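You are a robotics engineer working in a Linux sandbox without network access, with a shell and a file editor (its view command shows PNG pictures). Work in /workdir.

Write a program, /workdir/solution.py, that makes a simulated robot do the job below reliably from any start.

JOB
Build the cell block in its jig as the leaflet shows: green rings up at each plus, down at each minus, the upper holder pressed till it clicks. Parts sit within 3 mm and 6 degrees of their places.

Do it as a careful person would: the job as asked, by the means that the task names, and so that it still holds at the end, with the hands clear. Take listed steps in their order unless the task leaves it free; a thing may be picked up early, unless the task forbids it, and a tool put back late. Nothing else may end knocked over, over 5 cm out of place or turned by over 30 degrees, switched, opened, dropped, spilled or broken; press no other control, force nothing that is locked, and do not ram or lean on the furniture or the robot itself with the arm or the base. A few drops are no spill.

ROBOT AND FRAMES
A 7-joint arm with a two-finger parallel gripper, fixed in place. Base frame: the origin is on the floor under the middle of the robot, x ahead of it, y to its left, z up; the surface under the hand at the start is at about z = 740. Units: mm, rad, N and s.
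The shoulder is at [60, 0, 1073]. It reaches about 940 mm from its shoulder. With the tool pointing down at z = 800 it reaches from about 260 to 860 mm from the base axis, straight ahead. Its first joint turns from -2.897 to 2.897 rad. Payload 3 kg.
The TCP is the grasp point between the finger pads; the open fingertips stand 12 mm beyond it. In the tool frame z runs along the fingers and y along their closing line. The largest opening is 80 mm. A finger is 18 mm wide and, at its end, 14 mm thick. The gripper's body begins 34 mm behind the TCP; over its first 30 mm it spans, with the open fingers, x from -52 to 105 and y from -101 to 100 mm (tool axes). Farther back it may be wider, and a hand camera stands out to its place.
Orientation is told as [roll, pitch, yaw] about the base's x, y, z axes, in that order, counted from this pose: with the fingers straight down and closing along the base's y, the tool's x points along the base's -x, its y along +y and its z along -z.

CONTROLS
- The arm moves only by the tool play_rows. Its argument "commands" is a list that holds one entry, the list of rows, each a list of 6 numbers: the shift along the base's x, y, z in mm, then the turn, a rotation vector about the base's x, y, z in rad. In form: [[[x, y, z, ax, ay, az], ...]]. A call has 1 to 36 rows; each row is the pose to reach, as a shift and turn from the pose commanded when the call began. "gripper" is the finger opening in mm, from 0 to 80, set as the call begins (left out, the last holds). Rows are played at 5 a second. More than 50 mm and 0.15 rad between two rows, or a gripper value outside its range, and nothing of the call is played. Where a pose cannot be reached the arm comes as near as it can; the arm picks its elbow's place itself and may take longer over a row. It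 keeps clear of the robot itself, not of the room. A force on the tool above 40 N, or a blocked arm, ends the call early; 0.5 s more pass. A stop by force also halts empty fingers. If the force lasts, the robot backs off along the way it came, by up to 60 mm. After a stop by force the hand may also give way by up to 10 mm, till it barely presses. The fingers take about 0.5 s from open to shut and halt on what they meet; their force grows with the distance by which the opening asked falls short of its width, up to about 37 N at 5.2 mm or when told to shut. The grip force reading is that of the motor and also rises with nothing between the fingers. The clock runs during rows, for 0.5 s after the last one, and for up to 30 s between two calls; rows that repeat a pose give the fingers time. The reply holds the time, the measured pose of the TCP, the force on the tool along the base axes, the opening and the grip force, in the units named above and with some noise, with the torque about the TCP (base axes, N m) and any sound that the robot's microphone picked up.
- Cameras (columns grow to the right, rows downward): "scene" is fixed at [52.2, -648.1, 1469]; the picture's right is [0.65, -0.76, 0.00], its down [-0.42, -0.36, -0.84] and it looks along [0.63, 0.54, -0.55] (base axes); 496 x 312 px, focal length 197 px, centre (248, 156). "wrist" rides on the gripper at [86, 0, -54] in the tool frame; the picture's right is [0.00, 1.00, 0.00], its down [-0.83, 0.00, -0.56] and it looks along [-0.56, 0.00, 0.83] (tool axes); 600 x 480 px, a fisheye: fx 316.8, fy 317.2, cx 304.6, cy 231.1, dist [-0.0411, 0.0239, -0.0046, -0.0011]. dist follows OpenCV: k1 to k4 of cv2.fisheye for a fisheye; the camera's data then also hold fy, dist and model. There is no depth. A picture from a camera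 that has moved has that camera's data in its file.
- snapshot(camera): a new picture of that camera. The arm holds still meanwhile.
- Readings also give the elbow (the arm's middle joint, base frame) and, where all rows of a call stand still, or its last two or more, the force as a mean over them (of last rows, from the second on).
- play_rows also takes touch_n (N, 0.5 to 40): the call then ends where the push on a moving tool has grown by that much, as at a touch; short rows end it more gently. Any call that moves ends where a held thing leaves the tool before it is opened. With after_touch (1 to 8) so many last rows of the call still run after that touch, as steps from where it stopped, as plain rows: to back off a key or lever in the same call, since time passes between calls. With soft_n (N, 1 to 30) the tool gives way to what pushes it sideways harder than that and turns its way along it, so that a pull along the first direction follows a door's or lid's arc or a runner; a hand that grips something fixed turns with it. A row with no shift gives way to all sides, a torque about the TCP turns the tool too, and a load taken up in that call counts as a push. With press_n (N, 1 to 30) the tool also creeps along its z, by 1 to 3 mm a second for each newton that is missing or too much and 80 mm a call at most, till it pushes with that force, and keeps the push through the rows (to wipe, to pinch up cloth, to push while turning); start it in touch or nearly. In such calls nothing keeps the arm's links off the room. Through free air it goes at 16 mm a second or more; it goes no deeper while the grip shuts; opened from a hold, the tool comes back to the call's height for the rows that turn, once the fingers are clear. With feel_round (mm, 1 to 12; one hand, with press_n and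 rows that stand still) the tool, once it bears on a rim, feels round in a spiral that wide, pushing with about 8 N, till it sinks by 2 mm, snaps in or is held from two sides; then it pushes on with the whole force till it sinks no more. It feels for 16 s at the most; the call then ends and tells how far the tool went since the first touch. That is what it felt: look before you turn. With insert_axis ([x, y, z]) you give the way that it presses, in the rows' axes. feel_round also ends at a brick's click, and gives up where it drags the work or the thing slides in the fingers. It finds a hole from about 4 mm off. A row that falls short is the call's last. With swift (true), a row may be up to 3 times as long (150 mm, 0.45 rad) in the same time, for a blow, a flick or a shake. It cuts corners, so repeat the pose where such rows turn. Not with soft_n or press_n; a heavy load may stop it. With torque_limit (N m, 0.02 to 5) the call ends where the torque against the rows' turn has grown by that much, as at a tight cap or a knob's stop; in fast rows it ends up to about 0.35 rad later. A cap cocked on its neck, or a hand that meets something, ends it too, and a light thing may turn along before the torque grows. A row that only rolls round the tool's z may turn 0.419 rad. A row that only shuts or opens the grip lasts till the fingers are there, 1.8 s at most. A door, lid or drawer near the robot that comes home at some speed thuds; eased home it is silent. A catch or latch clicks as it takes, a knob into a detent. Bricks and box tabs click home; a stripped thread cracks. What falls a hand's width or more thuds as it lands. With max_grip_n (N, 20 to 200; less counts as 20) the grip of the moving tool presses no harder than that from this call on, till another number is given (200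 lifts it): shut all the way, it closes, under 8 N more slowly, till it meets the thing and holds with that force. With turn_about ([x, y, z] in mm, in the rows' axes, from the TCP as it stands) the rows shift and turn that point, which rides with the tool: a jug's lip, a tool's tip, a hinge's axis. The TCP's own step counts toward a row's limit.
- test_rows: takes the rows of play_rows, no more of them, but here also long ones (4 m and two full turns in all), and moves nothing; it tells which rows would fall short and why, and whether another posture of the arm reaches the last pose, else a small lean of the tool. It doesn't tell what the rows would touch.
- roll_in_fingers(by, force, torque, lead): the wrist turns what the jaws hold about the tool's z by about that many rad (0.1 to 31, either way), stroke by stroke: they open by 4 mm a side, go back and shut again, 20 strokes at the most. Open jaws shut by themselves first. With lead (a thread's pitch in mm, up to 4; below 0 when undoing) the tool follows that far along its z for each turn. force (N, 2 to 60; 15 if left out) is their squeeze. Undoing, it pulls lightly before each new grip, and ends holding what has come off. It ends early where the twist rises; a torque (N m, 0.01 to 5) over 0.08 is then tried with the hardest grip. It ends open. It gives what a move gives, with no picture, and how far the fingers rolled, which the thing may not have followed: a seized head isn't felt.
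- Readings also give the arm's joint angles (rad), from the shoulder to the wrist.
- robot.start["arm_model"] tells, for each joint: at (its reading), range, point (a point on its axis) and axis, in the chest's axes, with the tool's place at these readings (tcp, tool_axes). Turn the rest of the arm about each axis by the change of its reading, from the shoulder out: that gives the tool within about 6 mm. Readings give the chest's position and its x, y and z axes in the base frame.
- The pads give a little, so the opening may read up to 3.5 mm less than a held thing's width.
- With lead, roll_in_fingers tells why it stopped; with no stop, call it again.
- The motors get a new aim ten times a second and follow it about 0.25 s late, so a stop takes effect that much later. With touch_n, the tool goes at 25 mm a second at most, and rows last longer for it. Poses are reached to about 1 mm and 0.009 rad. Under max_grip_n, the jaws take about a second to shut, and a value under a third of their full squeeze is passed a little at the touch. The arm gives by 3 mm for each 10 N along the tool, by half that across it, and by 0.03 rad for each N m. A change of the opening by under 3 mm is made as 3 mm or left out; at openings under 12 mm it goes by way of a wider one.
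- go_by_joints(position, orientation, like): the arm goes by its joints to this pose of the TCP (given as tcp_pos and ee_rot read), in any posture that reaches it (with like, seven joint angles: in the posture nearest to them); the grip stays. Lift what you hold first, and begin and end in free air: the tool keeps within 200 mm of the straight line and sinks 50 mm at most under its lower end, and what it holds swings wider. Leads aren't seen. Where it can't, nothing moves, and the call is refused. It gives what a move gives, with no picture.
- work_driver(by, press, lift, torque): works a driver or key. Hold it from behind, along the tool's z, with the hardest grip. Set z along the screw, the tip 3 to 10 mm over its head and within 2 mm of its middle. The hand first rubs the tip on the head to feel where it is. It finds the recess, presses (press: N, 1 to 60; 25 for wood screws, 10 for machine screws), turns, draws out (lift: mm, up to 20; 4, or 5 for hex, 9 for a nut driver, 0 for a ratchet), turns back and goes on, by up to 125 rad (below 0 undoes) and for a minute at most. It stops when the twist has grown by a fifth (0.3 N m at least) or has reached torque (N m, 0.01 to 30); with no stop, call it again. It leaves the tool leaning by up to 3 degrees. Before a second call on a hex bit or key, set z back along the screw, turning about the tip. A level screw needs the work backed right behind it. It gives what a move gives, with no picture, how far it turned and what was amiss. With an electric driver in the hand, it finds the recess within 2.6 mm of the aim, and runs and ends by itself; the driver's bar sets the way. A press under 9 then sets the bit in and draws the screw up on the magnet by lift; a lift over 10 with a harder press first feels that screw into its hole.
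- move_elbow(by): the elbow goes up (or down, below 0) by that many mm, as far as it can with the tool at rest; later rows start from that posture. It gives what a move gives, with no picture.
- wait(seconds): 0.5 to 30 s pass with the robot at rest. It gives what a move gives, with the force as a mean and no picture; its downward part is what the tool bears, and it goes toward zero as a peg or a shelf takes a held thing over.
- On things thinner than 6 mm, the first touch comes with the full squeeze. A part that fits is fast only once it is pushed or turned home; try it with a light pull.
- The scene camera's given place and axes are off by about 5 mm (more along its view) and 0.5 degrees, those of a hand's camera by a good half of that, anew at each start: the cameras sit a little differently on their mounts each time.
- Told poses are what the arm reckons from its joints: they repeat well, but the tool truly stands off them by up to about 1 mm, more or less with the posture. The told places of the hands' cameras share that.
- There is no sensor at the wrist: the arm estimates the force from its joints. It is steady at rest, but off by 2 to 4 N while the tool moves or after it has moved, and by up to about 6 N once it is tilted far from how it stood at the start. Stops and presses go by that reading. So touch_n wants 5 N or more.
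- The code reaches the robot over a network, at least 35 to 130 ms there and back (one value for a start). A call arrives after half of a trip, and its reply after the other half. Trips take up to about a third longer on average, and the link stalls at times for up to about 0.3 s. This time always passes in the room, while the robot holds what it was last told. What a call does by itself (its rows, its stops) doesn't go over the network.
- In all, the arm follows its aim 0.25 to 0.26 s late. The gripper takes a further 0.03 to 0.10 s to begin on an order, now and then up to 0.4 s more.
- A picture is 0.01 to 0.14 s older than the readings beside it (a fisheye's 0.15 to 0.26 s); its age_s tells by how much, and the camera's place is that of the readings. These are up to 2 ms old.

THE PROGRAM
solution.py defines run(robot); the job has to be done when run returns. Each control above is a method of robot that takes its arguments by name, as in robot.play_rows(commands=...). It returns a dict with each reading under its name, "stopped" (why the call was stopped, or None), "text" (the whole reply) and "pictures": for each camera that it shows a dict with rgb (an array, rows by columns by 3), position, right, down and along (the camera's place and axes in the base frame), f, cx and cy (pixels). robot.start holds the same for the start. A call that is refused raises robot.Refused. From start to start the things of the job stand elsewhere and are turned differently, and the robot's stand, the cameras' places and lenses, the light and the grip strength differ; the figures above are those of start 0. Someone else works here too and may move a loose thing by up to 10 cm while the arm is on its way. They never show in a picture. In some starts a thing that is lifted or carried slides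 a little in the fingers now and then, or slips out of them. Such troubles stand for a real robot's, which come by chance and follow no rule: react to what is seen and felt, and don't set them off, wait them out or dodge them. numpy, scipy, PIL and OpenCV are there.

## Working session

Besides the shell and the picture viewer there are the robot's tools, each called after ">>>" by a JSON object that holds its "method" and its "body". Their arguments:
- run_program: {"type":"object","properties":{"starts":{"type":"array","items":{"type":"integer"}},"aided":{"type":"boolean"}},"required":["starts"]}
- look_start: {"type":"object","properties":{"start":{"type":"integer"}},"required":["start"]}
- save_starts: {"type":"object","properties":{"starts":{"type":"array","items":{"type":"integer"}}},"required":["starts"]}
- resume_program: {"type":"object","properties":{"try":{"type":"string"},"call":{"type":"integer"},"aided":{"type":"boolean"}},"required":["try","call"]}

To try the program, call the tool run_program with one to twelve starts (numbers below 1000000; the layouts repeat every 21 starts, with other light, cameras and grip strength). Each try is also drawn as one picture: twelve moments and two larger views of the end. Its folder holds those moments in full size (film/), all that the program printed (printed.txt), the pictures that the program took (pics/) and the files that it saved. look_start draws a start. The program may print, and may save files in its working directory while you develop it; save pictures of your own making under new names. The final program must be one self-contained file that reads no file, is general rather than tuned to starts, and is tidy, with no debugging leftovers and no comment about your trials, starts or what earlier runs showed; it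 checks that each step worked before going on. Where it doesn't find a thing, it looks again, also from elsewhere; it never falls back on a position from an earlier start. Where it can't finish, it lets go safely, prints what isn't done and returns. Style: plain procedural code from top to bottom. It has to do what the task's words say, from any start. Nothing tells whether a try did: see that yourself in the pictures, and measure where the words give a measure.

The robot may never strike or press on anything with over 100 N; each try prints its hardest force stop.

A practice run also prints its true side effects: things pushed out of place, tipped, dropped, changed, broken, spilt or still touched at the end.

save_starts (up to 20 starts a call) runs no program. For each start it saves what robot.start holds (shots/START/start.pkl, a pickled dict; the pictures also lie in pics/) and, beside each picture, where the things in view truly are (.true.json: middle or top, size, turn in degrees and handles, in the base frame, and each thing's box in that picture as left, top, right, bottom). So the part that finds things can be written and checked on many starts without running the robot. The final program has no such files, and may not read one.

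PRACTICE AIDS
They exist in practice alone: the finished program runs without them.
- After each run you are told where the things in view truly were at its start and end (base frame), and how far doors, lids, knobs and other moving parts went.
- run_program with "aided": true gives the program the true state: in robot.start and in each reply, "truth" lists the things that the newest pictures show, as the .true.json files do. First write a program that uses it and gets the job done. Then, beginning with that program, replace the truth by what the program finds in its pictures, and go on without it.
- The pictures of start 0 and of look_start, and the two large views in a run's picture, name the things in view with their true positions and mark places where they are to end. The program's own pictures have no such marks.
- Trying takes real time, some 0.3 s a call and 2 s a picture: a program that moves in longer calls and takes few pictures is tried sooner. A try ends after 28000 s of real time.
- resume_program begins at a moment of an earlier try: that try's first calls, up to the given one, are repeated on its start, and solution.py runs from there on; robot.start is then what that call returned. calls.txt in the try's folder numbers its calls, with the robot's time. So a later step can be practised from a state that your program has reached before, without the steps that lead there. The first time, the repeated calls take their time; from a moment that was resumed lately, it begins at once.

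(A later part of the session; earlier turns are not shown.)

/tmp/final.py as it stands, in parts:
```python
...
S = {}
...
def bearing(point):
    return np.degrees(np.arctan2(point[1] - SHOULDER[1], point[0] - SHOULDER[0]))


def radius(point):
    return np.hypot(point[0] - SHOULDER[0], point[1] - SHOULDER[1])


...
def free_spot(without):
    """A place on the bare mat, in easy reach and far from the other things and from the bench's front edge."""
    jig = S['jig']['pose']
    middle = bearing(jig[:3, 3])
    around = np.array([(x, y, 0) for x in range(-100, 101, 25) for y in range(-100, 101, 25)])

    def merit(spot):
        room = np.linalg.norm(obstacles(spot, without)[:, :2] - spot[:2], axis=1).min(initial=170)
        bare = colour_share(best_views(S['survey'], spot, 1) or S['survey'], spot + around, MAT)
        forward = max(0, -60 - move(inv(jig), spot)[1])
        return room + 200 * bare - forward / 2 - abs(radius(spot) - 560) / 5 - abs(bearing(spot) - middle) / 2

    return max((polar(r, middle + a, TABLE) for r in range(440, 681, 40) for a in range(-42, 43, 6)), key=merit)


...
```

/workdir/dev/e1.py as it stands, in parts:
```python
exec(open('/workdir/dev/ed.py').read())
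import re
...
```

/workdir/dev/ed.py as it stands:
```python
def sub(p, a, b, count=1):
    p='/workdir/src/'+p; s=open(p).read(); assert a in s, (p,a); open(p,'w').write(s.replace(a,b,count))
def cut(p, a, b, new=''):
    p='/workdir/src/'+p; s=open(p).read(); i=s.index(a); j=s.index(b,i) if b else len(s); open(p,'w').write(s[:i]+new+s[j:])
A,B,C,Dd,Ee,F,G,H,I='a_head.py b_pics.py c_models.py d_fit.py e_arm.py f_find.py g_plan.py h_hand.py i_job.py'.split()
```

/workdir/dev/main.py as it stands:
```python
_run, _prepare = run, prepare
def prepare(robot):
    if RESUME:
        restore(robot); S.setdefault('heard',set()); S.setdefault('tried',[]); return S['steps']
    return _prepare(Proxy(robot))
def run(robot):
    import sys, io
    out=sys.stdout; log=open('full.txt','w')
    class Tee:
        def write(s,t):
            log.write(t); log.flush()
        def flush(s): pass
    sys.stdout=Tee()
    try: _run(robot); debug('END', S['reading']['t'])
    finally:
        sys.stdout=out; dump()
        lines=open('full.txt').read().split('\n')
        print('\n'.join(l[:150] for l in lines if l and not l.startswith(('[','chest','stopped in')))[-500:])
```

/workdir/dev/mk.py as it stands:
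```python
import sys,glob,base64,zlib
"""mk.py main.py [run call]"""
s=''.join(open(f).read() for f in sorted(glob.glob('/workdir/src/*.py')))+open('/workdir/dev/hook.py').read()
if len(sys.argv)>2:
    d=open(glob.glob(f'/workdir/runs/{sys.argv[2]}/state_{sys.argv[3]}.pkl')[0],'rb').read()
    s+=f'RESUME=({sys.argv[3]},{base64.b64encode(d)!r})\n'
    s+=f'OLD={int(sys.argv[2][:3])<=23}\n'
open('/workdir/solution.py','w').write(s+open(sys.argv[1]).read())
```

>>> {"method": "resume_program", "body": {"try": "060_start99", "call": 425}}

```text
start 99: the program ran to its end; ended at 1045 s after 61 calls; force stops 0; side effects: none; picture: runs/061_start99/film.png
truly, at the start (base frame, mm): black lower holder middle [728.0, -335.0, 776.0], turned 87.0 degrees; green sensing board middle [852.0, 22.0, 781.0], turned -76.0 degrees; banded cell middle [496.0, -630.0, 775.0], turned -149.0 degrees; banded cell middle [292.0, -501.0, 775.0], turned 42.0 degrees; banded cell middle [421.0, -604.0, 781.0], turned 71.0 degrees; banded cell middle [387.0, -573.0, 781.0], turned 24.0 degrees; banded cell middle [574.0, -507.0, 775.0], turned -107.0 degrees; banded cell middle [689.0, -184.0, 775.0], turned -79.0 degrees; banded cell middle [449.0, -505.0, 781.0], turned -164.0 degrees; banded cell middle [837.0, -258.0, 781.0], turned 147.0 degrees; banded cell middle [870.0, -226.0, 781.0], turned 53.0 degrees; banded cell middle [752.0, -57.0, 775.0], turned -156.0 degrees; banded cell middle [838.0, -193.0, 781.0], turned 6.0 degrees; banded cell middle [903.0, -193.0, 781.0], turned -41.0 degrees; tabbed nickel plate middle [372.0, -399.0, 750.0], turned 20.0 degrees; tabbed nickel plate middle [231.0, -579.0, 750.0], turned -36.0 degrees
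truly, at the end (base frame, mm): black lower holder middle [562.0, -280.0, 786.0], turned 45.0 degrees; green sensing board middle [852.0, 22.0, 781.0], turned -76.0 degrees; banded cell middle [584.0, -284.0, 787.0], turned -120.0 degrees; banded cell middle [523.0, -293.0, 787.0], turned 57.0 degrees; banded cell middle [531.0, -335.0, 787.0], turned 146.0 degrees; banded cell middle [576.0, -241.0, 787.0], turned 55.0 degrees; banded cell middle [548.0, -319.0, 787.0], turned -92.0 degrees; banded cell middle [559.0, -259.0, 787.0], turned -109.0 degrees; banded cell middle [541.0, -276.0, 787.0], turned -133.0 degrees; banded cell middle [506.0, -311.0, 787.0], turned 114.0 degrees; banded cell middle [618.0, -249.0, 787.0], turned 145.0 degrees; banded cell middle [593.0, -224.0, 787.0], turned 159.0 degrees; banded cell middle [566.0, -301.0, 787.0], turned 35.0 degrees; banded cell middle [601.0, -266.0, 787.0], turned -131.0 degrees; tabbed nickel plate middle [372.0, -399.0, 750.0], turned 20.0 degrees; tabbed nickel plate middle [231.0, -579.0, 750.0], turned -36.0 degrees
The cell block is built.
```

```bash
cd /workdir && cat > /tmp/e.py <<'EOF'
exec(open('/workdir/dev/ed.py').read())
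sub(F,"""        return room + 200 * bare - forward / 2 - abs(radius(spot) - 560) / 5 - abs(bearing(spot) - middle) / 2
""","""        used = sum(np.linalg.norm((T[:3, 3] - spot)[:2]) < 40 for T in S['tried'])
        return (room + 200 * bare - forward / 2 - 8 * max(0, used - 2)
                - abs(radius(spot) - 560) / 5 - abs(bearing(spot) - middle) / 2)
""")
sub(F,'''"""A place on the bare mat, in easy reach and far from the other things and from the bench's front edge."""''',
 '''"""A place on the bare mat, in easy reach, far from other things and the bench's front edge, and not overused."""''')
EOF
python /tmp/e.py && python dev/final.py /tmp/final.py && python dev/mk.py dev/main.py
```

```text
unused top: set()
UNDEFINED in through {'pace'}
UNDEFINED in glide {'pace'}
1812 lines False False
```

>>> {"method": "run_program", "body": {"starts": [105,106,107,108,109,110,111,112,113,114,115,116]}}

```text
start 105: the program ran to its end; ended at 912 s after 463 calls; force stops 0; side effects: none; picture: runs/062_start105/film.png
truly, at the start (base frame, mm): black lower holder middle [749.0, 282.0, 776.0], turned 16.0 degrees; green sensing board middle [703.0, 608.0, 781.0], turned -15.0 degrees; banded cell middle [726.0, -148.0, 781.0], turned 20.0 degrees; banded cell middle [644.0, -8.0, 775.0], turned 143.0 degrees; banded cell middle [726.0, -194.0, 781.0], turned 114.0 degrees; banded cell middle [680.0, -194.0, 781.0], turned 67.0 degrees; banded cell middle [833.0, 10.0, 775.0], turned -86.0 degrees; banded cell middle [572.0, 315.0, 775.0], turned -113.0 degrees; banded cell middle [680.0, -102.0, 781.0], turned -121.0 degrees; banded cell middle [789.0, 387.0, 781.0], turned -152.0 degrees; banded cell middle [776.0, 431.0, 781.0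], turned 114.0 degrees; banded cell middle [654.0, 520.0, 775.0], turned -4.0 degrees; banded cell middle [732.0, 418.0, 781.0], turned 67.0 degrees; banded cell middle [763.0, 475.0, 781.0], turned 20.0 degrees; tabbed nickel plate middle [602.0, -401.0, 750.0], turned -99.0 degrees; tabbed nickel plate middle [547.0, -166.0, 750.0], turned 130.0 degrees
truly, at the end (base frame, mm): black lower holder middle [595.0, 151.0, 786.0], turned -90.0 degrees; banded cell middle [577.0, 89.0, 787.0], turned -13.0 degrees; banded cell middle [612.0, 89.0, 787.0], turned 98.0 degrees; tabbed nickel plate middle [595.0, 200.0, 835.0], turned -90.0 degrees; tabbed nickel plate middle [594.0, 102.0, 835.0], turned -90.0 degrees; tabbed nickel plate middle [594.0, 151.0, 835.0], turned 90.0 degrees; blue upper holder middle [595.0, 151.0, 821.0], turned 90.0 degrees; yellow cell caddy middle [703.0, -148.0, 752.0], turned -90.0 degrees; leaflet middle [996.0, 148.0, 873.0], turned -100.0 degrees; yellow cell caddy middle [753.0, 425.0, 752.0], turned -74.0 degrees
The cell block is built.

start 106: the program ran to its end; ended at 1031 s after 567 calls; force stops 0; side effects: none; picture: runs/062_start106/film.png
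truly, at the start (base frame, mm): black lower holder middle [731.0, 200.0, 776.0], turned -85.0 degrees; green sensing board middle [556.0, 574.0, 781.0], turned 15.0 degrees; banded cell middle [931.0, -108.0, 775.0], turned 36.0 degrees; banded cell middle [722.0, -215.0, 781.0], turned -13.0 degrees; banded cell middle [778.0, -249.0, 781.0], turned 128.0 degrees; banded cell middle [733.0, -260.0, 781.0], turned 81.0 degrees; banded cell middle [802.0, -103.0, 775.0], turned 37.0 degrees; banded cell middle [582.0, 285.0, 775.0], turned 17.0 degrees; banded cell middle [712.0, -170.0, 781.0], turned -107.0 degrees; banded cell middle [725.0, 333.0, 781.0], turned -166.0 degrees; banded cell middle [698.0, 485.0, 775.0], turned 104.0 degrees; banded cell middle [502.0, 427.0, 775.0], turned -50.0 degrees; banded cell middle [677.0, 377.0, 781.0], turned 53.0 degrees; banded cell middle [721.0, 425.0, 781.0], turned 6.0 degrees; tabbed nickel plate middle [472.0, -247.0, 750.0], turned 132.0 degrees; tabbed nickel plate middle [540.0, -350.0, 750.0], turned 101.0 degrees
truly, at the end (base frame, mm): black lower holder middle [595.0, 100.0, 786.0], turned -90.0 degrees; banded cell middle [578.0, 63.0, 787.0], turned -26.0 degrees; banded cell middle [577.0, 87.0, 787.0], turned 125.0 degrees; banded cell middle [577.0, 112.0, 787.0], turned -13.0 degrees; banded cell middle [577.0, 38.0, 788.0], turned -4.0 degrees; banded cell middle [613.0, 38.0, 787.0], turned -141.0 degrees; banded cell middle [577.0, 161.0, 787.0], turned -94.0 degrees; banded cell middle [577.0, 136.0, 787.0], turned 114.0 degrees; tabbed nickel plate middle [595.0, 50.0, 835.0], turned -90.0 degrees; tabbed nickel plate middle [595.0, 148.0, 835.0], turned -90.0 degrees; tabbed nickel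 plate middle [595.0, 99.0, 835.0], turned -90.0 degrees; blue upper holder middle [596.0, 100.0, 821.0], turned -90.0 degrees; leaflet middle [944.0, 162.0, 873.0], turned -102.0 degrees; yellow cell caddy middle [745.0, -209.0, 752.0], turned -76.0 degrees; yellow cell caddy middle [700.0, 378.0, 752.0], turned -88.0 degrees
The cell block is built.

start 107: the program ran to its end; ended at 1493 s after 805 calls; force stops 0; side effects: none; picture: runs/062_start107/film.png
truly, at the start (base frame, mm): black lower holder middle [742.0, 299.0, 776.0], turned -94.0 degrees; green sensing board middle [705.0, 633.0, 781.0], turned -20.0 degrees; banded cell middle [843.0, -115.0, 775.0], turned 11.0 degrees; banded cell middle [687.0, -78.0, 781.0], turned -46.0 degrees; banded cell middle [716.0, -136.0, 781.0], turned 95.0 degrees; banded cell middle [672.0, -122.0, 781.0], turned 48.0 degrees; banded cell middle [835.0, -4.0, 775.0], turned -128.0 degrees; banded cell middle [614.0, 395.0, 775.0], turned -128.0 degrees; banded cell middle [702.0, -35.0, 781.0], turned -140.0 degrees; banded cell middle [723.0, 440.0, 781.0], turned 165.0 degrees; banded cell middle [744.0, 482.0, 781.0], turned 71.0 degrees; banded cell middle [524.0, 450.0, 775.0], turned 76.0 degrees; banded cell middle [703.0, 502.0, 781.0], turned 24.0 degrees; banded cell middle [764.0, 523.0, 781.0], turned -23.0 degrees; tabbed nickel plate middle [506.0, -279.0, 750.0], turned 73.0 degrees; tabbed nickel plate middle [504.0, -140.0, 750.0], turned -86.0 degrees
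truly, at the end (base frame, mm): black lower holder middle [595.0, 200.0, 786.0], turned -90.0 degrees; banded cell middle [578.0, 162.0, 788.0], turned -46.0 degrees; banded cell middle [578.0, 236.0, 788.0], turned -158.0 degrees; banded cell middle [578.0, 138.0, 788.0], turned 152.0 degrees; banded cell middle [578.0, 261.0, 788.0], turned -159.0 degrees; banded cell middle [578.0, 187.0, 788.0], turned -95.0 degrees; banded cell middle [613.0, 138.0, 787.0], turned -168.0 degrees; banded cell middle [578.0, 212.0, 787.0], turned 34.0 degrees; tabbed nickel plate middle [596.0, 199.0, 835.0], turned 90.0 degrees; tabbed nickel plate middle [596.0, 150.0, 835.0], turned -90.0 degrees; tabbed nickel plate middle [596.0, 248.0, 835.0], turned -90.0 degrees; blue upper holder middle [596.0, 200.0, 821.0], turned 90.0 degrees; yellow cell caddy middle [709.0, -86.0, 752.0], turned -109.0 degrees; yellow cell caddy middle [723.0, 491.0, 752.0], turned -117.0 degrees; leaflet middle [1008.0, 194.0, 873.0], turned -95.0 degrees
minus cell in the near row, column 4: the cell slipped out of the fingers
nickel plate 1: the fingers missed the plate
nickel plate 3: the plate would not go in
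The cell block is built.

start 108: the program ran to its end; ended at 1017 s after 515 calls; force stops 0; side effects: none; picture: runs/062_start108/film.png
truly, at the start (base frame, mm): black lower holder middle [786.0, 199.0, 776.0], turned 131.0 degrees; green sensing board middle [599.0, 552.0, 781.0], turned 5.0 degrees; banded cell middle [909.0, -185.0, 775.0], turned 98.0 degrees; banded cell middle [706.0, -186.0, 781.0], turned -22.0 degrees; banded cell middle [756.0, -228.0, 781.0], turned 119.0 degrees; banded cell middle [710.0, -232.0, 781.0], turned 72.0 degrees; banded cell middle [879.0, -138.0, 775.0], turned -72.0 degrees; banded cell middle [584.0, 270.0, 775.0], turned 74.0 degrees; banded cell middle [702.0, -140.0, 781.0], turned -116.0 degrees; banded cell middle [737.0, 326.0, 781.0], turned -173.0 degrees; banded cell middle [741.0, 372.0, 781.0], turned 93.0 degrees; banded cell middle [551.0, 360.0, 775.0], turned 63.0 degrees; banded cell middle [695.0, 376.0, 781.0], turned 46.0 degrees; banded cell middle [744.0, 418.0, 781.0], turned -1.0 degrees; tabbed nickel plate middle [721.0, -325.0, 750.0], turned 66.0 degrees; tabbed nickel plate middle [580.0, -240.0, 750.0], turned -25.0 degrees
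truly, at the end (base frame, mm): black lower holder middle [645.0, 101.0, 786.0], turned 90.0 degrees; banded cell middle [628.0, 162.0, 787.0], turned -51.0 degrees; banded cell middle [628.0, 138.0, 787.0], turned -136.0 degrees; banded cell middle [627.0, 89.0, 787.0], turned 175.0 degrees; banded cell middle [627.0, 64.0, 787.0], turned 44.0 degrees; banded cell middle [627.0, 39.0, 787.0], turned -12.0 degrees; banded cell middle [628.0, 113.0, 787.0], turned 33.0 degrees; banded cell middle [662.0, 39.0, 787.0], turned 75.0 degrees; tabbed nickel plate middle [646.0, 150.0, 835.0], turned 89.0 degrees; tabbed nickel plate middle [646.0, 101.0, 835.0], turned 89.0 degrees; tabbed nickel plate middle [645.0, 51.0, 835.0], turned 90.0 degrees; blue upper holder middle [645.0, 101.0, 821.0], turned -91.0 degrees; yellow cell caddy middle [729.0, -184.0, 752.0], turned -85.0 degrees; yellow cell caddy middle [718.0, 374.0, 752.0], turned -95.0 degrees
nickel plate 1: the plate is not where it was
The cell block is built.

start 109: the program ran to its end; ended at 943 s after 494 calls; force stops 0; side effects: none; picture: runs/062_start109/film.png
truly, at the start (base frame, mm): black lower holder middle [754.0, 230.0, 776.0], turned -178.0 degrees; green sensing board middle [639.0, 625.0, 781.0], turned -21.0 degrees; banded cell middle [875.0, -38.0, 775.0], turned -83.0 degrees; banded cell middle [518.0, -109.0, 775.0], turned -15.0 degrees; banded cell middle [725.0, -180.0, 781.0], turned 116.0 degrees; banded cell middle [679.0, -182.0, 781.0], turned 69.0 degrees; banded cell middle [831.0, -64.0, 775.0], turned 105.0 degrees; banded cell middle [673.0, 387.0, 781.0], turned 155.0 degrees; banded cell middle [675.0, -90.0, 781.0], turned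 -119.0 degrees; banded cell middle [719.0, 395.0, 781.0], turned -158.0 degrees; banded cell middle [792.0, 495.0, 775.0], turned -89.0 degrees; banded cell middle [657.0, 478.0, 781.0], turned -33.0 degrees; banded cell middle [665.0, 432.0, 781.0], turned 61.0 degrees; banded cell middle [702.0, 486.0, 781.0], turned 14.0 degrees; tabbed nickel plate middle [486.0, -6.0, 750.0], turned -12.0 degrees; tabbed nickel plate middle [645.0, -262.0, 750.0], turned -8.0 degrees
truly, at the end (base frame, mm): black lower holder middle [595.0, 149.0, 786.0], turned 90.0 degrees; banded cell middle [577.0, 88.0, 787.0], turned -12.0 degrees; banded cell middle [612.0, 88.0, 787.0], turned 89.0 degrees; tabbed nickel plate middle [595.0, 100.0, 835.0], turned 90.0 degrees; tabbed nickel plate middle [595.0, 149.0, 835.0], turned 90.0 degrees; tabbed nickel plate middle [596.0, 198.0, 835.0], turned 90.0 degrees; blue upper holder middle [595.0, 149.0, 821.0], turned -90.0 degrees; yellow cell caddy middle [700.0, -135.0, 752.0], turned -88.0 degrees; leaflet middle [955.0, 267.0, 873.0], turned -90.0 degrees; yellow cell caddy middle [687.0, 437.0, 752.0], turned -80.0 degrees
minus cell in the near row, column 4: the cell slipped out of the fingers
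The cell block is built.

start 110: the program ran to its end; ended at 1073 s after 557 calls; force stops 0; side effects: none; picture: runs/062_start110/film.png
truly, at the start (base frame, mm): black lower holder middle [812.0, 233.0, 776.0], turned -17.0 degrees; green sensing board middle [620.0, 609.0, 781.0], turned 28.0 degrees; banded cell middle [808.0, -169.0, 781.0], turned 16.0 degrees; banded cell middle [652.0, -77.0, 775.0], turned 104.0 degrees; banded cell middle [805.0, -215.0, 781.0], turned 110.0 degrees; banded cell middle [759.0, -211.0, 781.0], turned 63.0 degrees; banded cell middle [758.0, -37.0, 775.0], turned 156.0 degrees; banded cell middle [624.0, 322.0, 775.0], turned 0.0 degrees; banded cell middle [766.0, -120.0, 781.0], turned -125.0 degrees; banded cell middle [759.0, 384.0, 781.0], turned 159.0 degrees; banded cell middle [784.0, 423.0, 781.0], turned 65.0 degrees; banded cell middle [545.0, 501.0, 775.0], turned 72.0 degrees; banded cell middle [746.0, 448.0, 781.0], turned 18.0 degrees; banded cell middle [809.0, 462.0, 781.0], turned -29.0 degrees; tabbed nickel plate middle [665.0, -404.0, 750.0], turned -13.0 degrees; tabbed nickel plate middle [501.0, -195.0, 750.0], turned 101.0 degrees
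truly, at the end (base frame, mm): black lower holder middle [645.0, 149.0, 786.0], turned -90.0 degrees; banded cell middle [627.0, 112.0, 787.0], turned 119.0 degrees; banded cell middle [627.0, 186.0, 787.0], turned -148.0 degrees; banded cell middle [627.0, 137.0, 787.0], turned 94.0 degrees; banded cell middle [627.0, 162.0, 787.0], turned -28.0 degrees; banded cell middle [627.0, 88.0, 787.0], turned -20.0 degrees; banded cell middle [662.0, 88.0, 787.0], turned -170.0 degrees; banded cell middle [627.0, 211.0, 787.0], turned 27.0 degrees; tabbed nickel plate middle [644.0, 150.0, 835.0], turned 90.0 degrees; tabbed nickel plate middle [644.0, 100.0, 835.0], turned -90.0 degrees; tabbed nickel plate middle [644.0, 199.0, 835.0], turned 90.0 degrees; blue upper holder middle [645.0, 149.0, 821.0], turned -90.0 degrees; yellow cell caddy middle [785.0, -167.0, 752.0], turned -94.0 degrees; yellow cell caddy middle [765.0, 435.0, 752.0], turned -123.0 degrees; leaflet middle [1025.0, 206.0, 873.0], turned -93.0 degrees
board: the board slipped out of the fingers
The cell block is built.

start 111: the program ran to its end; ended at 1099 s after 564 calls; force stops 0; side effects: none; picture: runs/062_start111/film.png
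truly, at the start (base frame, mm): black lower holder middle [833.0, 221.0, 776.0], turned 7.0 degrees; green sensing board middle [620.0, 547.0, 781.0], turned -18.0 degrees; banded cell middle [828.0, -166.0, 775.0], turned 46.0 degrees; banded cell middle [700.0, -233.0, 781.0], turned -61.0 degrees; banded cell middle [712.0, -297.0, 781.0], turned 80.0 degrees; banded cell middle [674.0, -271.0, 781.0], turned 33.0 degrees; banded cell middle [820.0, -114.0, 775.0], turned -169.0 degrees; banded cell middle [551.0, 290.0, 775.0], turned 8.0 degrees; banded cell middle [725.0, -195.0, 781.0], turned -155.0 degrees; banded cell middle [763.0, 346.0, 781.0], turned -166.0 degrees; banded cell middle [761.0, 392.0, 781.0], turned 100.0 degrees; banded cell middle [584.0, 457.0, 775.0], turned -31.0 degrees; banded cell middle [715.0, 390.0, 781.0], turned 53.0 degrees; banded cell middle [759.0, 438.0, 781.0], turned 6.0 degrees; tabbed nickel plate middle [903.0, -196.0, 750.0], turned -33.0 degrees; tabbed nickel plate middle [822.0, -383.0, 750.0], turned -62.0 degrees
truly, at the end (base frame, mm): black lower holder middle [645.0, 99.0, 786.0], turned -90.0 degrees; banded cell middle [627.0, 112.0, 787.0], turned -48.0 degrees; banded cell middle [662.0, 38.0, 787.0], turned 170.0 degrees; banded cell middle [627.0, 87.0, 787.0], turned 152.0 degrees; banded cell middle [627.0, 63.0, 787.0], turned -23.0 degrees; banded cell middle [627.0, 136.0, 787.0], turned -52.0 degrees; banded cell middle [627.0, 161.0, 787.0], turned -75.0 degrees; banded cell middle [627.0, 38.0, 787.0], turned 159.0 degrees; tabbed nickel plate middle [645.0, 149.0, 835.0], turned -91.0 degrees; tabbed nickel plate middle [644.0, 100.0, 835.0], turned -90.0 degrees; tabbed nickel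 plate middle [644.0, 50.0, 835.0], turned -90.0 degrees; blue upper holder middle [644.0, 99.0, 821.0], turned -90.0 degrees; yellow cell caddy middle [719.0, -246.0, 752.0], turned -124.0 degrees; yellow cell caddy middle [738.0, 391.0, 752.0], turned -88.0 degrees
lower holder: the lower holder is not where it was
minus cell in the far row, column 2: the cell slipped out of the fingers
The cell block is built.

start 112: the program ran to its end; ended at 1060 s after 580 calls; force stops 0; side effects: none; picture: runs/062_start112/film.png
truly, at the start (base frame, mm): black lower holder middle [754.0, 214.0, 776.0], turned 0.0 degrees; green sensing board middle [548.0, 566.0, 781.0], turned -42.0 degrees; banded cell middle [769.0, -170.0, 781.0], turned 22.0 degrees; banded cell middle [535.0, -74.0, 775.0], turned -135.0 degrees; banded cell middle [770.0, -216.0, 781.0], turned 116.0 degrees; banded cell middle [725.0, -218.0, 781.0], turned 69.0 degrees; banded cell middle [767.0, -124.0, 781.0], turned -72.0 degrees; banded cell middle [464.0, 183.0, 775.0], turned 55.0 degrees; banded cell middle [721.0, -126.0, 781.0], turned -119.0 degrees; banded cell middle [795.0, 349.0, 781.0], turned -171.0 degrees; banded cell middle [797.0, 395.0, 781.0], turned 95.0 degrees; banded cell middle [669.0, 405.0, 775.0], turned 166.0 degrees; banded cell middle [751.0, 397.0, 781.0], turned 48.0 degrees; banded cell middle [799.0, 441.0, 781.0], turned 1.0 degrees; tabbed nickel plate middle [610.0, -102.0, 750.0], turned 126.0 degrees; tabbed nickel plate middle [743.0, -308.0, 750.0], turned 62.0 degrees
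truly, at the end (base frame, mm): black lower holder middle [595.0, 99.0, 786.0], turned -90.0 degrees; banded cell middle [577.0, 87.0, 787.0], turned 171.0 degrees; banded cell middle [577.0, 62.0, 787.0], turned 25.0 degrees; banded cell middle [577.0, 38.0, 787.0], turned 13.0 degrees; banded cell middle [612.0, 38.0, 788.0], turned 77.0 degrees; tabbed nickel plate middle [595.0, 50.0, 835.0], turned -91.0 degrees; tabbed nickel plate middle [595.0, 148.0, 835.0], turned 90.0 degrees; tabbed nickel plate middle [595.0, 99.0, 835.0], turned -90.0 degrees; blue upper holder middle [595.0, 99.0, 821.0], turned 90.0 degrees; yellow cell caddy middle [746.0, -171.0, 752.0], turned -88.0 degrees; leaflet middle [997.0, 112.0, 873.0], turned -79.0 degrees; yellow cell caddy middle [774.0, 396.0, 752.0], turned -93.0 degrees
minus cell in the near row, column 6: the cell slipped out of the fingers
nickel plate 1: the plate is not where it was
The cell block is built.

start 113: the program ran to its end; ended at 1212 s after 636 calls; force stops 0; side effects: none; picture: runs/062_start113/film.png
truly, at the start (base frame, mm): black lower holder middle [767.0, 192.0, 776.0], turned -70.0 degrees; green sensing board middle [655.0, 566.0, 781.0], turned -21.0 degrees; banded cell middle [727.0, -226.0, 781.0], turned 29.0 degrees; banded cell middle [682.0, -233.0, 781.0], turned -18.0 degrees; banded cell middle [735.0, -271.0, 781.0], turned 123.0 degrees; banded cell middle [689.0, -278.0, 781.0], turned 76.0 degrees; banded cell middle [799.0, -119.0, 775.0], turned -61.0 degrees; banded cell middle [584.0, 282.0, 775.0], turned -161.0 degrees; banded cell middle [675.0, -188.0, 781.0], turned -112.0 degrees; banded cell middle [665.0, 351.0, 781.0],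 turned -160.0 degrees; banded cell middle [659.0, 396.0, 781.0], turned 106.0 degrees; banded cell middle [607.0, 436.0, 781.0], turned -35.0 degrees; banded cell middle [613.0, 390.0, 781.0], turned 59.0 degrees; banded cell middle [653.0, 442.0, 781.0], turned 12.0 degrees; tabbed nickel plate middle [860.0, -177.0, 750.0], turned 97.0 degrees; tabbed nickel plate middle [698.0, -398.0, 750.0], turned -5.0 degrees
truly, at the end (base frame, mm): black lower holder middle [594.0, 100.0, 786.0], turned -90.0 degrees; banded cell middle [577.0, 113.0, 787.0], turned -49.0 degrees; banded cell middle [577.0, 137.0, 787.0], turned -164.0 degrees; banded cell middle [577.0, 63.0, 787.0], turned 169.0 degrees; banded cell middle [577.0, 39.0, 787.0], turned -11.0 degrees; banded cell middle [613.0, 39.0, 787.0], turned -129.0 degrees; banded cell middle [577.0, 162.0, 787.0], turned -67.0 degrees; banded cell middle [577.0, 88.0, 787.0], turned 58.0 degrees; tabbed nickel plate middle [596.0, 51.0, 835.0], turned 90.0 degrees; tabbed nickel plate middle [595.0, 149.0, 835.0], turned 90.0 degrees; tabbed nickel plate middle [596.0, 100.0, 835.0], turned 90.0 degrees; blue upper holder middle [595.0, 100.0, 821.0], turned -90.0 degrees; yellow cell caddy middle [705.0, -229.0, 752.0], turned -81.0 degrees; yellow cell caddy middle [636.0, 393.0, 752.0], turned -82.0 degrees; leaflet middle [1002.0, 151.0, 873.0], turned -101.0 degrees
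board: the board slipped out of the fingers
The cell block is built.

start 114: the program ran to its end; ended at 890 s after 482 calls; force stops 0; side effects: none; picture: runs/062_start114/film.png
truly, at the start (base frame, mm): black lower holder middle [732.0, 199.0, 776.0], turned -77.0 degrees; green sensing board middle [739.0, 525.0, 781.0], turned 21.0 degrees; banded cell middle [870.0, -182.0, 775.0], turned -3.0 degrees; banded cell middle [667.0, -211.0, 781.0], turned -33.0 degrees; banded cell middle [708.0, -262.0, 781.0], turned 108.0 degrees; banded cell middle [662.0, -257.0, 781.0], turned 61.0 degrees; banded cell middle [810.0, -81.0, 775.0], turned 173.0 degrees; banded cell middle [703.0, 340.0, 775.0], turned -9.0 degrees; banded cell middle [672.0, -165.0, 781.0], turned -127.0 degrees; banded cell middle [630.0, 345.0, 781.0], turned -176.0 degrees; banded cell middle [794.0, 336.0, 775.0], turned -98.0 degrees; banded cell middle [597.0, 443.0, 781.0], turned -51.0 degrees; banded cell middle [591.0, 397.0, 781.0], turned 43.0 degrees; banded cell middle [643.0, 437.0, 781.0], turned -4.0 degrees; tabbed nickel plate middle [526.0, -131.0, 750.0], turned -135.0 degrees; tabbed nickel plate middle [580.0, -260.0, 750.0], turned 15.0 degrees
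truly, at the end (base frame, mm): black lower holder middle [595.0, 101.0, 786.0], turned -90.0 degrees; banded cell middle [577.0, 64.0, 788.0], turned -49.0 degrees; banded cell middle [577.0, 88.0, 787.0], turned 123.0 degrees; banded cell middle [577.0, 39.0, 788.0], turned -22.0 degrees; banded cell middle [613.0, 39.0, 787.0], turned -147.0 degrees; banded cell middle [577.0, 113.0, 788.0], turned -50.0 degrees; banded cell middle [577.0, 138.0, 788.0], turned 101.0 degrees; tabbed nickel plate middle [595.0, 51.0, 835.0], turned -90.0 degrees; tabbed nickel plate middle [595.0, 100.0, 835.0], turned 90.0 degrees; tabbed nickel plate middle [595.0, 149.0, 835.0], turned 90.0 degrees; blue upper holder middle [596.0, 101.0, 821.0], turned -90.0 degrees; yellow cell caddy middle [690.0, -213.0, 752.0], turned -96.0 degrees; leaflet middle [990.0, 93.0, 873.0], turned -100.0 degrees; yellow cell caddy middle [613.0, 394.0, 752.0], turned -98.0 degrees
The cell block is built.

start 115: the program ran to its end; ended at 970 s after 510 calls; force stops 0; side effects: none; picture: runs/062_start115/film.png
truly, at the start (base frame, mm): black lower holder middle [704.0, 246.0, 776.0], turned -2.0 degrees; green sensing board middle [699.0, 540.0, 781.0], turned -1.0 degrees; banded cell middle [655.0, -160.0, 781.0], turned 10.0 degrees; banded cell middle [609.0, -152.0, 781.0], turned -37.0 degrees; banded cell middle [647.0, -205.0, 781.0], turned 104.0 degrees; banded cell middle [602.0, -198.0, 781.0], turned 57.0 degrees; banded cell middle [768.0, -178.0, 775.0], turned -66.0 degrees; banded cell middle [572.0, 308.0, 775.0], turned -106.0 degrees; banded cell middle [617.0, -107.0, 781.0], turned -131.0 degrees; banded cell middle [720.0, 350.0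, 781.0], turned -157.0 degrees; banded cell middle [711.0, 395.0, 781.0], turned 109.0 degrees; banded cell middle [591.0, 446.0, 775.0], turned 151.0 degrees; banded cell middle [666.0, 386.0, 781.0], turned 62.0 degrees; banded cell middle [702.0, 440.0, 781.0], turned 15.0 degrees; tabbed nickel plate middle [440.0, -353.0, 750.0], turned 164.0 degrees; tabbed nickel plate middle [772.0, -451.0, 750.0], turned -67.0 degrees
truly, at the end (base frame, mm): black lower holder middle [596.0, 99.0, 786.0], turned -90.0 degrees; banded cell middle [578.0, 161.0, 788.0], turned 10.0 degrees; banded cell middle [578.0, 62.0, 788.0], turned -50.0 degrees; banded cell middle [578.0, 136.0, 788.0], turned -148.0 degrees; banded cell middle [578.0, 87.0, 788.0], turned 165.0 degrees; banded cell middle [578.0, 112.0, 788.0], turned -138.0 degrees; banded cell middle [578.0, 38.0, 788.0], turned -27.0 degrees; banded cell middle [614.0, 38.0, 788.0], turned 92.0 degrees; tabbed nickel plate middle [596.0, 50.0, 835.0], turned -90.0 degrees; tabbed nickel plate middle [597.0, 149.0, 835.0], turned -90.0 degrees; tabbed nickel plate middle [597.0, 99.0, 835.0], turned 90.0 degrees; blue upper holder middle [597.0, 99.0, 821.0], turned -90.0 degrees; yellow cell caddy middle [632.0, -156.0, 752.0], turned -100.0 degrees; leaflet middle [987.0, 114.0, 873.0], turned -97.0 degrees; yellow cell caddy middle [688.0, 390.0, 752.0], turned -79.0 degrees
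The cell block is built.

start 116: the program ran to its end; ended at 1059 s after 565 calls; force stops 0; side effects: none; picture: runs/062_start116/film.png
truly, at the start (base frame, mm): black lower holder middle [718.0, 317.0, 776.0], turned -6.0 degrees; green sensing board middle [749.0, 577.0, 781.0], turned 1.0 degrees; banded cell middle [788.0, -154.0, 775.0], turned -114.0 degrees; banded cell middle [675.0, -139.0, 781.0], turned -19.0 degrees; banded cell middle [727.0, -178.0, 781.0], turned 122.0 degrees; banded cell middle [682.0, -185.0, 781.0], turned 75.0 degrees; banded cell middle [812.0, -93.0, 775.0], turned -117.0 degrees; banded cell middle [563.0, 317.0, 775.0], turned -112.0 degrees; banded cell middle [668.0, -94.0, 781.0], turned -113.0 degrees; banded cell middle [725.0, 402.0, 781.0], turned -166.0 degrees; banded cell middle [803.0, 449.0, 775.0], turned -149.0 degrees; banded cell middle [675.0, 492.0, 781.0], turned -41.0 degrees; banded cell middle [677.0, 446.0, 781.0], turned 53.0 degrees; banded cell middle [721.0, 494.0, 781.0], turned 6.0 degrees; tabbed nickel plate middle [531.0, -114.0, 750.0], turned 75.0 degrees; tabbed nickel plate middle [500.0, -270.0, 750.0], turned 69.0 degrees
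truly, at the end (base frame, mm): black lower holder middle [596.0, 149.0, 786.0], turned -90.0 degrees; banded cell middle [578.0, 211.0, 788.0], turned -100.0 degrees; banded cell middle [578.0, 162.0, 788.0], turned -49.0 degrees; banded cell middle [578.0, 186.0, 788.0], turned -131.0 degrees; banded cell middle [578.0, 137.0, 788.0], turned 179.0 degrees; banded cell middle [578.0, 112.0, 788.0], turned -142.0 degrees; banded cell middle [579.0, 88.0, 788.0], turned -10.0 degrees; banded cell middle [614.0, 88.0, 788.0], turned 76.0 degrees; tabbed nickel plate middle [597.0, 100.0, 835.0], turned 90.0 degrees; tabbed nickel plate middle [596.0, 149.0, 835.0], turned 90.0 degrees; tabbed nickel plate middle [596.0, 198.0, 835.0], turned -90.0 degrees; blue upper holder middle [597.0, 149.0, 821.0], turned -90.0 degrees; yellow cell caddy middle [698.0, -136.0, 752.0], turned -82.0 degrees; leaflet middle [985.0, 132.0, 873.0], turned -80.0 degrees; yellow cell caddy middle [700.0, 447.0, 752.0], turned -88.0 degrees
The cell block is built.
```

```bash
cd /workdir && grep -n "STEP nickel plate 1" runs/062_start107/full.txt | head -1 && awk '/STEP nickel plate 1/{f=1} f' runs/062_start107/full.txt | cut -c1-170 | head -130
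```

```text
241:[490 p98] STEP nickel plate 1
[490 p98] STEP nickel plate 1
[492 p99] base [ 0.17  0.25  0.95  0.    0.   -0.03] 0.99
[492 p99] PART plate [ 749.26 -324.91  741.01] [18.12  0.    0.  ] [-0.  0. 15.]
[494 p100] locate plate [-0.27 -0.05 -0.54] 0.96
[496 p101] locate plate [-0.42  0.75 -0.37] 0.96
[496 p101] locate plate [ 0.22 -0.   -0.17] 0.76
[499 p101] pick plate [ 0.38  0.04  0.13 -0.23 -0.11 -0.04] width 0.0 26.1
nickel plate 1: the fingers missed the plate
[520 p110] CHECKPOINT stock
[520 p110] STEP nickel plate 1
[522 p111] base [-0.2   0.03  1.04  0.    0.   -0.01] 0.94
[522 p111] PART plate [ 716.55 -266.06  740.2 ] [19.16  0.    0.  ] [-0.  0. 15.]
[524 p112] locate plate [-0.22  0.68  0.14] 0.88
[526 p113] locate plate [-0.02  0.09 -0.24] 0.96
[526 p113] locate plate [ 0.02 -0.03  0.01] 0.93
[529 p113] pick plate [ 0.29 -0.41  0.31 -0.29 -0.    0.22] width 0.9 33.0
[532 p114] grip [ 0.01 -0.05  0.23  0.16 -1.44 -0.11] [0.9, 0.94, 0.88, 0.88, -0.12, -0.12, -0.12, 0.88, 0.88, 0.88, 0.88]
[532 p114] base [ 0.   -0.05  0.59  0.    0.    0.01] 1.0
[538 p114] settled [-0.28  0.13  0.33 -0.12  0.05 -0.22] [-0.8, -0.5, -0.3]
[539 p114] down [-0.4  -0.56 -3.07 -0.01  0.22 -0.22] [-2.8, -2.7, 7.0]
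[541 p115] grip [-0.03 -0.01  0.    0.01 -0.01  0.02] [1.0, 0.94, 0.88, 0.88, -0.12, -0.12, -0.12, 0.88, 0.88, 0.88, 0.88]
[541 p115] base [ 0.   -0.07  0.84  0.    0.   -0.03] 1.0
[547 p115] settled [ 0.18 -0.79  0.2   0.   -0.47 -0.29] [-2.1, 0.9, 0.7]
[548 p115] down [-0.03 -0.98 -3.21  0.17 -0.24 -0.23] [-4.1, 1.7, 7.5]
[550 p116] grip [-0.01  0.04  0.   -0.04 -0.01 -0.07] [1.0, 0.94, 0.88, 0.88, -0.12, -0.12, -0.12, 0.88, 0.88, 0.88, 0.88]
[550 p116] base [ 0.   -0.13  0.36  0.    0.   -0.03] 0.88
[556 p116] settled [-0.32 -0.38 -0.09 -0.17  0.03  0.12] [-0.7, 0.3, 0.7]
[557 p116] down [-0.04 -0.08 -2.98 -0.11  0.26  0.18] [-0.2, 1.5, 0.8]
[559 p117] grip [-0.23 -0.   -0.    0.06  0.05  0.07] [1.0, 0.94, 0.88, 0.88, 0.88, -0.12, -0.12, 0.88, 0.88, 0.88, 0.88]
[559 p117] base [-0.    0.1   0.18  0.    0.    0.08] 1.0
[565 p117] settled [-0.15  0.2   0.04  0.07 -0.09 -0.02] [-1.2, -1.5, 0.5]
[566 p117] down [-0.06 -0.09 -3.36  0.07 -0.09 -0.02] [-0.4, -0.6, 1.9]
[568 p118] grip [-0.   -0.01  0.    0.03  0.01  0.07] [1.0, 0.94, 0.88, 0.88, 0.88, -0.12, -0.12, 0.88, 0.88, 0.88, 0.88]
[568 p118] base [ 0.   -0.21  0.34  0.    0.   -0.08] 1.0
[574 p118] settled [-0.24  0.15 -0.2   0.11 -0.08 -0.03] [-1.1, 0.6, 0.2]
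[575 p118] down [-0.33  0.16 -0.9   0.22 -0.2  -0.03] [-0.2, 3.2, 2.6]
[579 p119] placed [0. 0. 0.] [ 0.  0. -0.] 0.0
[581 p120] base [0.23 0.24 0.68 0.   0.   0.01] 0.99
[587 p123] placed [-0.22  0.21  0.77] [0.   0.   0.04] 0.81
[587 p123] CHECKPOINT 
[587 p123] STEP nickel plate 2
[589 p124] base [-0.12  0.29  0.6   0.    0.    0.03] 0.98
[589 p124] PART plate [ 505.9  -279.98  740.78] [73.46  0.    0.  ] [-0.  0. 15.]
[591 p125] locate plate [-0.37 -0.08 -0.62] 0.92
[593 p126] locate plate [ 0.16 -0.07 -0.19] 0.94
[593 p126] locate plate [-0.06  0.06 -0.04] 0.92
[596 p126] pick plate [ 0.31  0.26 -0.37 -0.23  0.11 -0.  ] width 0.9 33.0
[599 p127] grip [-0.87 -0.06 -0.    0.18 -0.05 -0.09] [1.0, 0.94, 0.88, 0.88, -0.12, -0.12, -0.12, 0.88, 0.88, 0.88, 0.88]
[599 p127] base [ 0.09 -0.22  0.17  0.    0.   -0.04] 0.87
[605 p127] settled [ 0.22 -0.07 -0.32  0.3   0.01 -0.1 ] [-1.9, -0.4, -0.8]
[606 p127] down [ 0.33 -0.26 -3.62  0.18  0.01 -0.1 ] [-1.8, 0.6, 1.6]
[608 p128] grip [-0.11  0.02  0.   -0.03 -0.11 -0.04] [1.0, 0.94, 0.88, 0.88, -0.12, -0.12, -0.12, 0.88, 0.88, 0.88, 0.88]
[608 p128] base [-0.09 -0.42  0.41  0.    0.    0.06] 0.9
[610 p128] settled [-0.2  -0.06 -0.08  0.15 -0.1  -0.08] [-0.5, 1.1, 1.6]
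[611 p128] down [-0.29 -0.45 -3.29  0.26  0.25  0.04] [-2.5, 0.5, 9.3]
[613 p129] grip [-0.02  0.01  0.   -0.05 -0.06 -0.03] [1.0, 0.89, 0.83, 0.88, -0.12, -0.12, -0.12, 0.88, 0.88, 0.88, 0.88]
[613 p129] base [-0.14  0.17  0.1   0.    0.   -0.08] 0.91
[615 p129] settled [-0.08  0.03  0.01  0.1   0.19 -0.08] [-0.9, 1.1, 0.9]
[616 p129] down [-0.68 -0.37 -0.3   0.22 -0.04 -0.19] [-1.0, 2.1, 1.5]
[620 p130] placed [-0.11  0.97  0.02] [0.   0.   0.14] 0.96
[620 p130] CHECKPOINT 
[620 p130] STEP nickel plate 3
[622 p131] base [0.23 0.23 0.59 0.   0.   0.04] 0.99
[622 p131] PART plate [ 504.79 -141.03  740.51] [94.2  0.   0. ] [-0.  0. 15.]
[624 p132] locate plate [-0.11 -0.06 -0.16] 0.96
[626 p133] locate plate [-0.21  0.1  -0.18] 0.96
[626 p133] locate plate [ 0.1  -0.09  0.15] 0.95
[633 p133] pick plate [-0.39  0.04 -0.68  0.17  0.11 -0.13] width 0.9 32.6
[636 p134] grip [-0.41  0.01 -0.71  0.2  -4.67 -0.14] [0.9, 0.94, 0.88, 0.88, -0.12, -0.12, -0.12, 0.88, 0.88, 0.88, 0.88]
[636 p134] base [ 0.58 -0.1   0.29  0.    0.    0.08] 0.89
[639 p134] settled [-0.09  0.18  0.33  0.03  0.2  -0.15] [-0.1, 0.6, 1.6]
[640 p134] down [ 0.08 -0.01 -2.97  0.03  0.09 -0.15] [-0.6, 1.6, 1.4]
[642 p135] grip [ 0.03 -0.01  0.   -0.04 -0.01 -0.05] [1.0, 0.94, 0.88, 0.83, -0.12, -0.12, -0.12, 0.88, 0.88, 0.83, 0.83]
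[642 p135] base [-0.28  0.15  0.32  0.    0.   -0.15] 0.89
[648 p135] settled [-0.89  0.41  0.39 -0.08  0.3  -0.01] [-1.6, -1.1, 0.3]
[649 p135] down [-0.3   0.62 -3.07 -0.08  0.13 -0.01] [-1.5, 1.5, 0.5]
[651 p136] grip [ 0.03 -0.05  0.   -0.04  0.01 -0.04] [1.0, 0.89, 0.83, 0.83, -0.12, -0.12, -0.12, 0.88, 0.88, 0.83, 0.83]
[651 p136] base [-0.19 -0.08  0.23  0.    0.   -0.01] 0.91
[657 p136] settled [ 0.1  -0.18 -0.32 -0.01  0.08 -0.06] [0.0, 0.3, 1.1]
[658 p136] down [ 0.04 -0.38 -3.24 -0.12  0.08 -0.06] [-1.3, 0.8, 1.6]
[660 p137] grip [-0.02 -0.04 -0.   -0.11 -0.04 -0.05] [1.0, 0.94, 0.88, 0.83, -0.12, -0.12, -0.12, 0.76, 0.88, 0.83, 0.83]
[660 p137] base [ 0.03  0.09  0.18  0.    0.   -0.11] 0.89
[664 p137] settled [-0.02  0.12  0.42  0.11 -0.24 -0.05] [-0.2, -0.4, 0.8]
[665 p137] down [-0.32  0.13 -3.22  0.11 -0.12 -0.05] [-0.4, 1.4, 1.9]
[667 p138] grip [ 0.02  0.21  0.    0.06  0.22 -0.01] [1.0, 0.94, 0.88, 0.88, -0.12, -0.12, 0.09, 0.88, 0.88, 0.88, 0.83]
[667 p138] base [0.31 0.01 0.55 0.   0.   0.14] 0.96
[672 p138] settled [ 0.05  0.06 -0.41  0.16  0.1   0.07] [-1.8, -0.4, 0.2]
[673 p138] down [ 0.02 -0.34 -2.52  0.16  0.1   0.07] [-1.0, 1.1, 3.2]
[675 p139] grip [-0.01 -0.16 -0.   -0.07  0.02 -0.  ] [1.0, 0.94, 0.88, 0.83, -0.12, -0.12, -0.12, 0.88, 0.88, 0.83, 0.83]
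[675 p139] base [-0.17 -0.17  0.39  0.    0.    0.01] 0.85
[681 p139] settled [-0.24 -0.39  0.21 -0.39 -0.11 -0.44] [-0.2, 2.0, 0.1]
[682 p139] down [ 0.21 -0.49 -2.86 -0.28  0.11 -0.38] [-0.5, 1.7, 0.1]
[684 p140] grip [-0.14  0.05 -0.    0.14 -0.02 -0.08] [1.0, 0.94, 0.88, 0.88, -0.12, -0.12, -0.12, 0.88, 0.88, 0.88, 0.88]
[684 p140] base [ 0.18 -0.03  0.56  0.    0.    0.12] 0.78
[690 p140] settled [-0.65 -0.25  0.06  0.01 -0.19 -0.17] [-1.6, -1.4, 0.6]
[691 p140] down [-0.45 -0.34 -2.43  0.01 -0.31 -0.17] [-1.9, -0.7, 2.8]
[693 p141] grip [ 0.09  0.04 -0.    0.03 -0.03 -0.01] [1.0, 0.94, 0.88, 0.83, -0.12, -0.12, -0.12, 0.88, 0.88, 0.83, 0.83]
[693 p141] base [-0.13  0.2   0.24  0.    0.   -0.11] 0.93
[699 p141] settled [ 0.26 -0.2   0.21  0.36 -0.17  0.1 ] [-1.2, -0.5, 1.6]
[700 p141] down [ 0.33  0.41 -3.    0.36 -0.17  0.1 ] [-1.7, -0.4, 1.4]
[702 p142] grip [-0.11 -0.05 -0.   -0.1   0.    0.12] [1.0, 0.94, 0.88, 0.88, -0.12, -0.12, -0.12, 0.88, 0.88, 0.88, 0.88]
[702 p142] base [-0.15  0.05  0.16  0.    0.   -0.07] 0.84
[708 p142] settled [-0.29 -0.08  0.09 -0.2  -0.11  0.27] [-1.1, 0.9, 1.6]
[709 p142] down [-0.26  0.02 -2.82 -0.2  -0.11  0.27] [-0.8, -0.4, 2.9]
[711 p143] grip [-0.03 -0.03 -0.   -0.08  0.01 -0.09] [1.0, 0.94, 0.88, 0.88, -0.12, -0.12, -0.12, 0.88, 0.88, 0.88, 0.83]
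[711 p143] base [0.21 0.09 0.2  0.   0.   0.06] 0.91
[717 p143] settled [-0.22 -0.12  0.04 -0.28 -0.1   0.12] [-2.6, 1.7, 0.7]
[718 p143] down [ 0.11 -0.62 -2.94 -0.03  0.19 -0.16] [-2.0, 1.1, 2.0]
nickel plate 3: the plate would not go in
[727 p143] landed [-0.44 -0.05 -2.22  0.09 -0.61 -0.24] [-1.4, -0.5, 2.1]
[748 p152] CHECKPOINT stock
[748 p152] STEP nickel plate 3
[750 p153] base [-0.38 -0.02  0.58  0.    0.    0.14] 0.98
[750 p153] PART plate [494.69 522.3  740.28] [75.1  0.   0. ] [-0.  0. 15.]
[752 p154] locate plate [-0.28  0.2   0.07] 0.86
[754 p155] locate plate [-0.22 -0.24 -0.18] 0.96
[754 p155] locate plate [ 0.14  0.26 -0.28] 0.92
[757 p155] pick plate [-0.13 -0.57  0.19 -0.23  0.23 -0.03] width 0.9 33.0
[760 p156] grip [-0.63 -0.04  0.    0.15 -0.19 -0.13] [0.95, 0.94, 0.88, 0.88, -0.12, -0.12, -0.12, 0.88, 0.88, 0.88, 0.88]
[760 p156] base [ 0.44 -0.38  0.28  0.    0.    0.14] 0.87
[766 p156] settled [ 0.44 -0.45 -0.67  0.03  0.27  0.07] [-0.3, 1.2, 0.5]
[767 p156] down [ 0.37 -0.94 -3.77  0.03  0.38  0.07] [-1.3, 0.0, 3.5]
[769 p157] grip [-0.04  0.04 -0.    0.05 -0.21 -0.  ] [1.0, 0.94, 0.88, 0.88, -0.12, -0.12, -0.12, 0.88, 0.88, 0.88, 0.88]
[769 p157] base [-0.09  0.46  0.03  0.    0.   -0.25] 0.87
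[775 p157] settled [-0.01 -0.9  -0.02 -0.38 -0.11 -0.24] [-1.2, 1.8, 0.5]
[776 p157] down [ 0.03 -1.28 -3.82 -0.32 -0.05 -0.24] [-1.2, 0.1, 3.0]
[778 p158] grip [-0.03  0.01  0.    0.08 -0.2   0.07] [1.0, 0.94, 0.88, 0.88, -0.12, -0.12, -0.12, 0.88, 0.88, 0.88, 0.88]
[778 p158] base [ 0.08 -0.42  0.12  0.    0.    0.15] 0.89
[783 p158] settled [-0.02  0.04 -0.23  0.17 -0.13  0.04] [-0.2, 1.5, 0.3]
[784 p158] down [-0.17 -0.24 -3.63  0.11  0.1  -0.02] [0.3, -0.1, 1.1]
```

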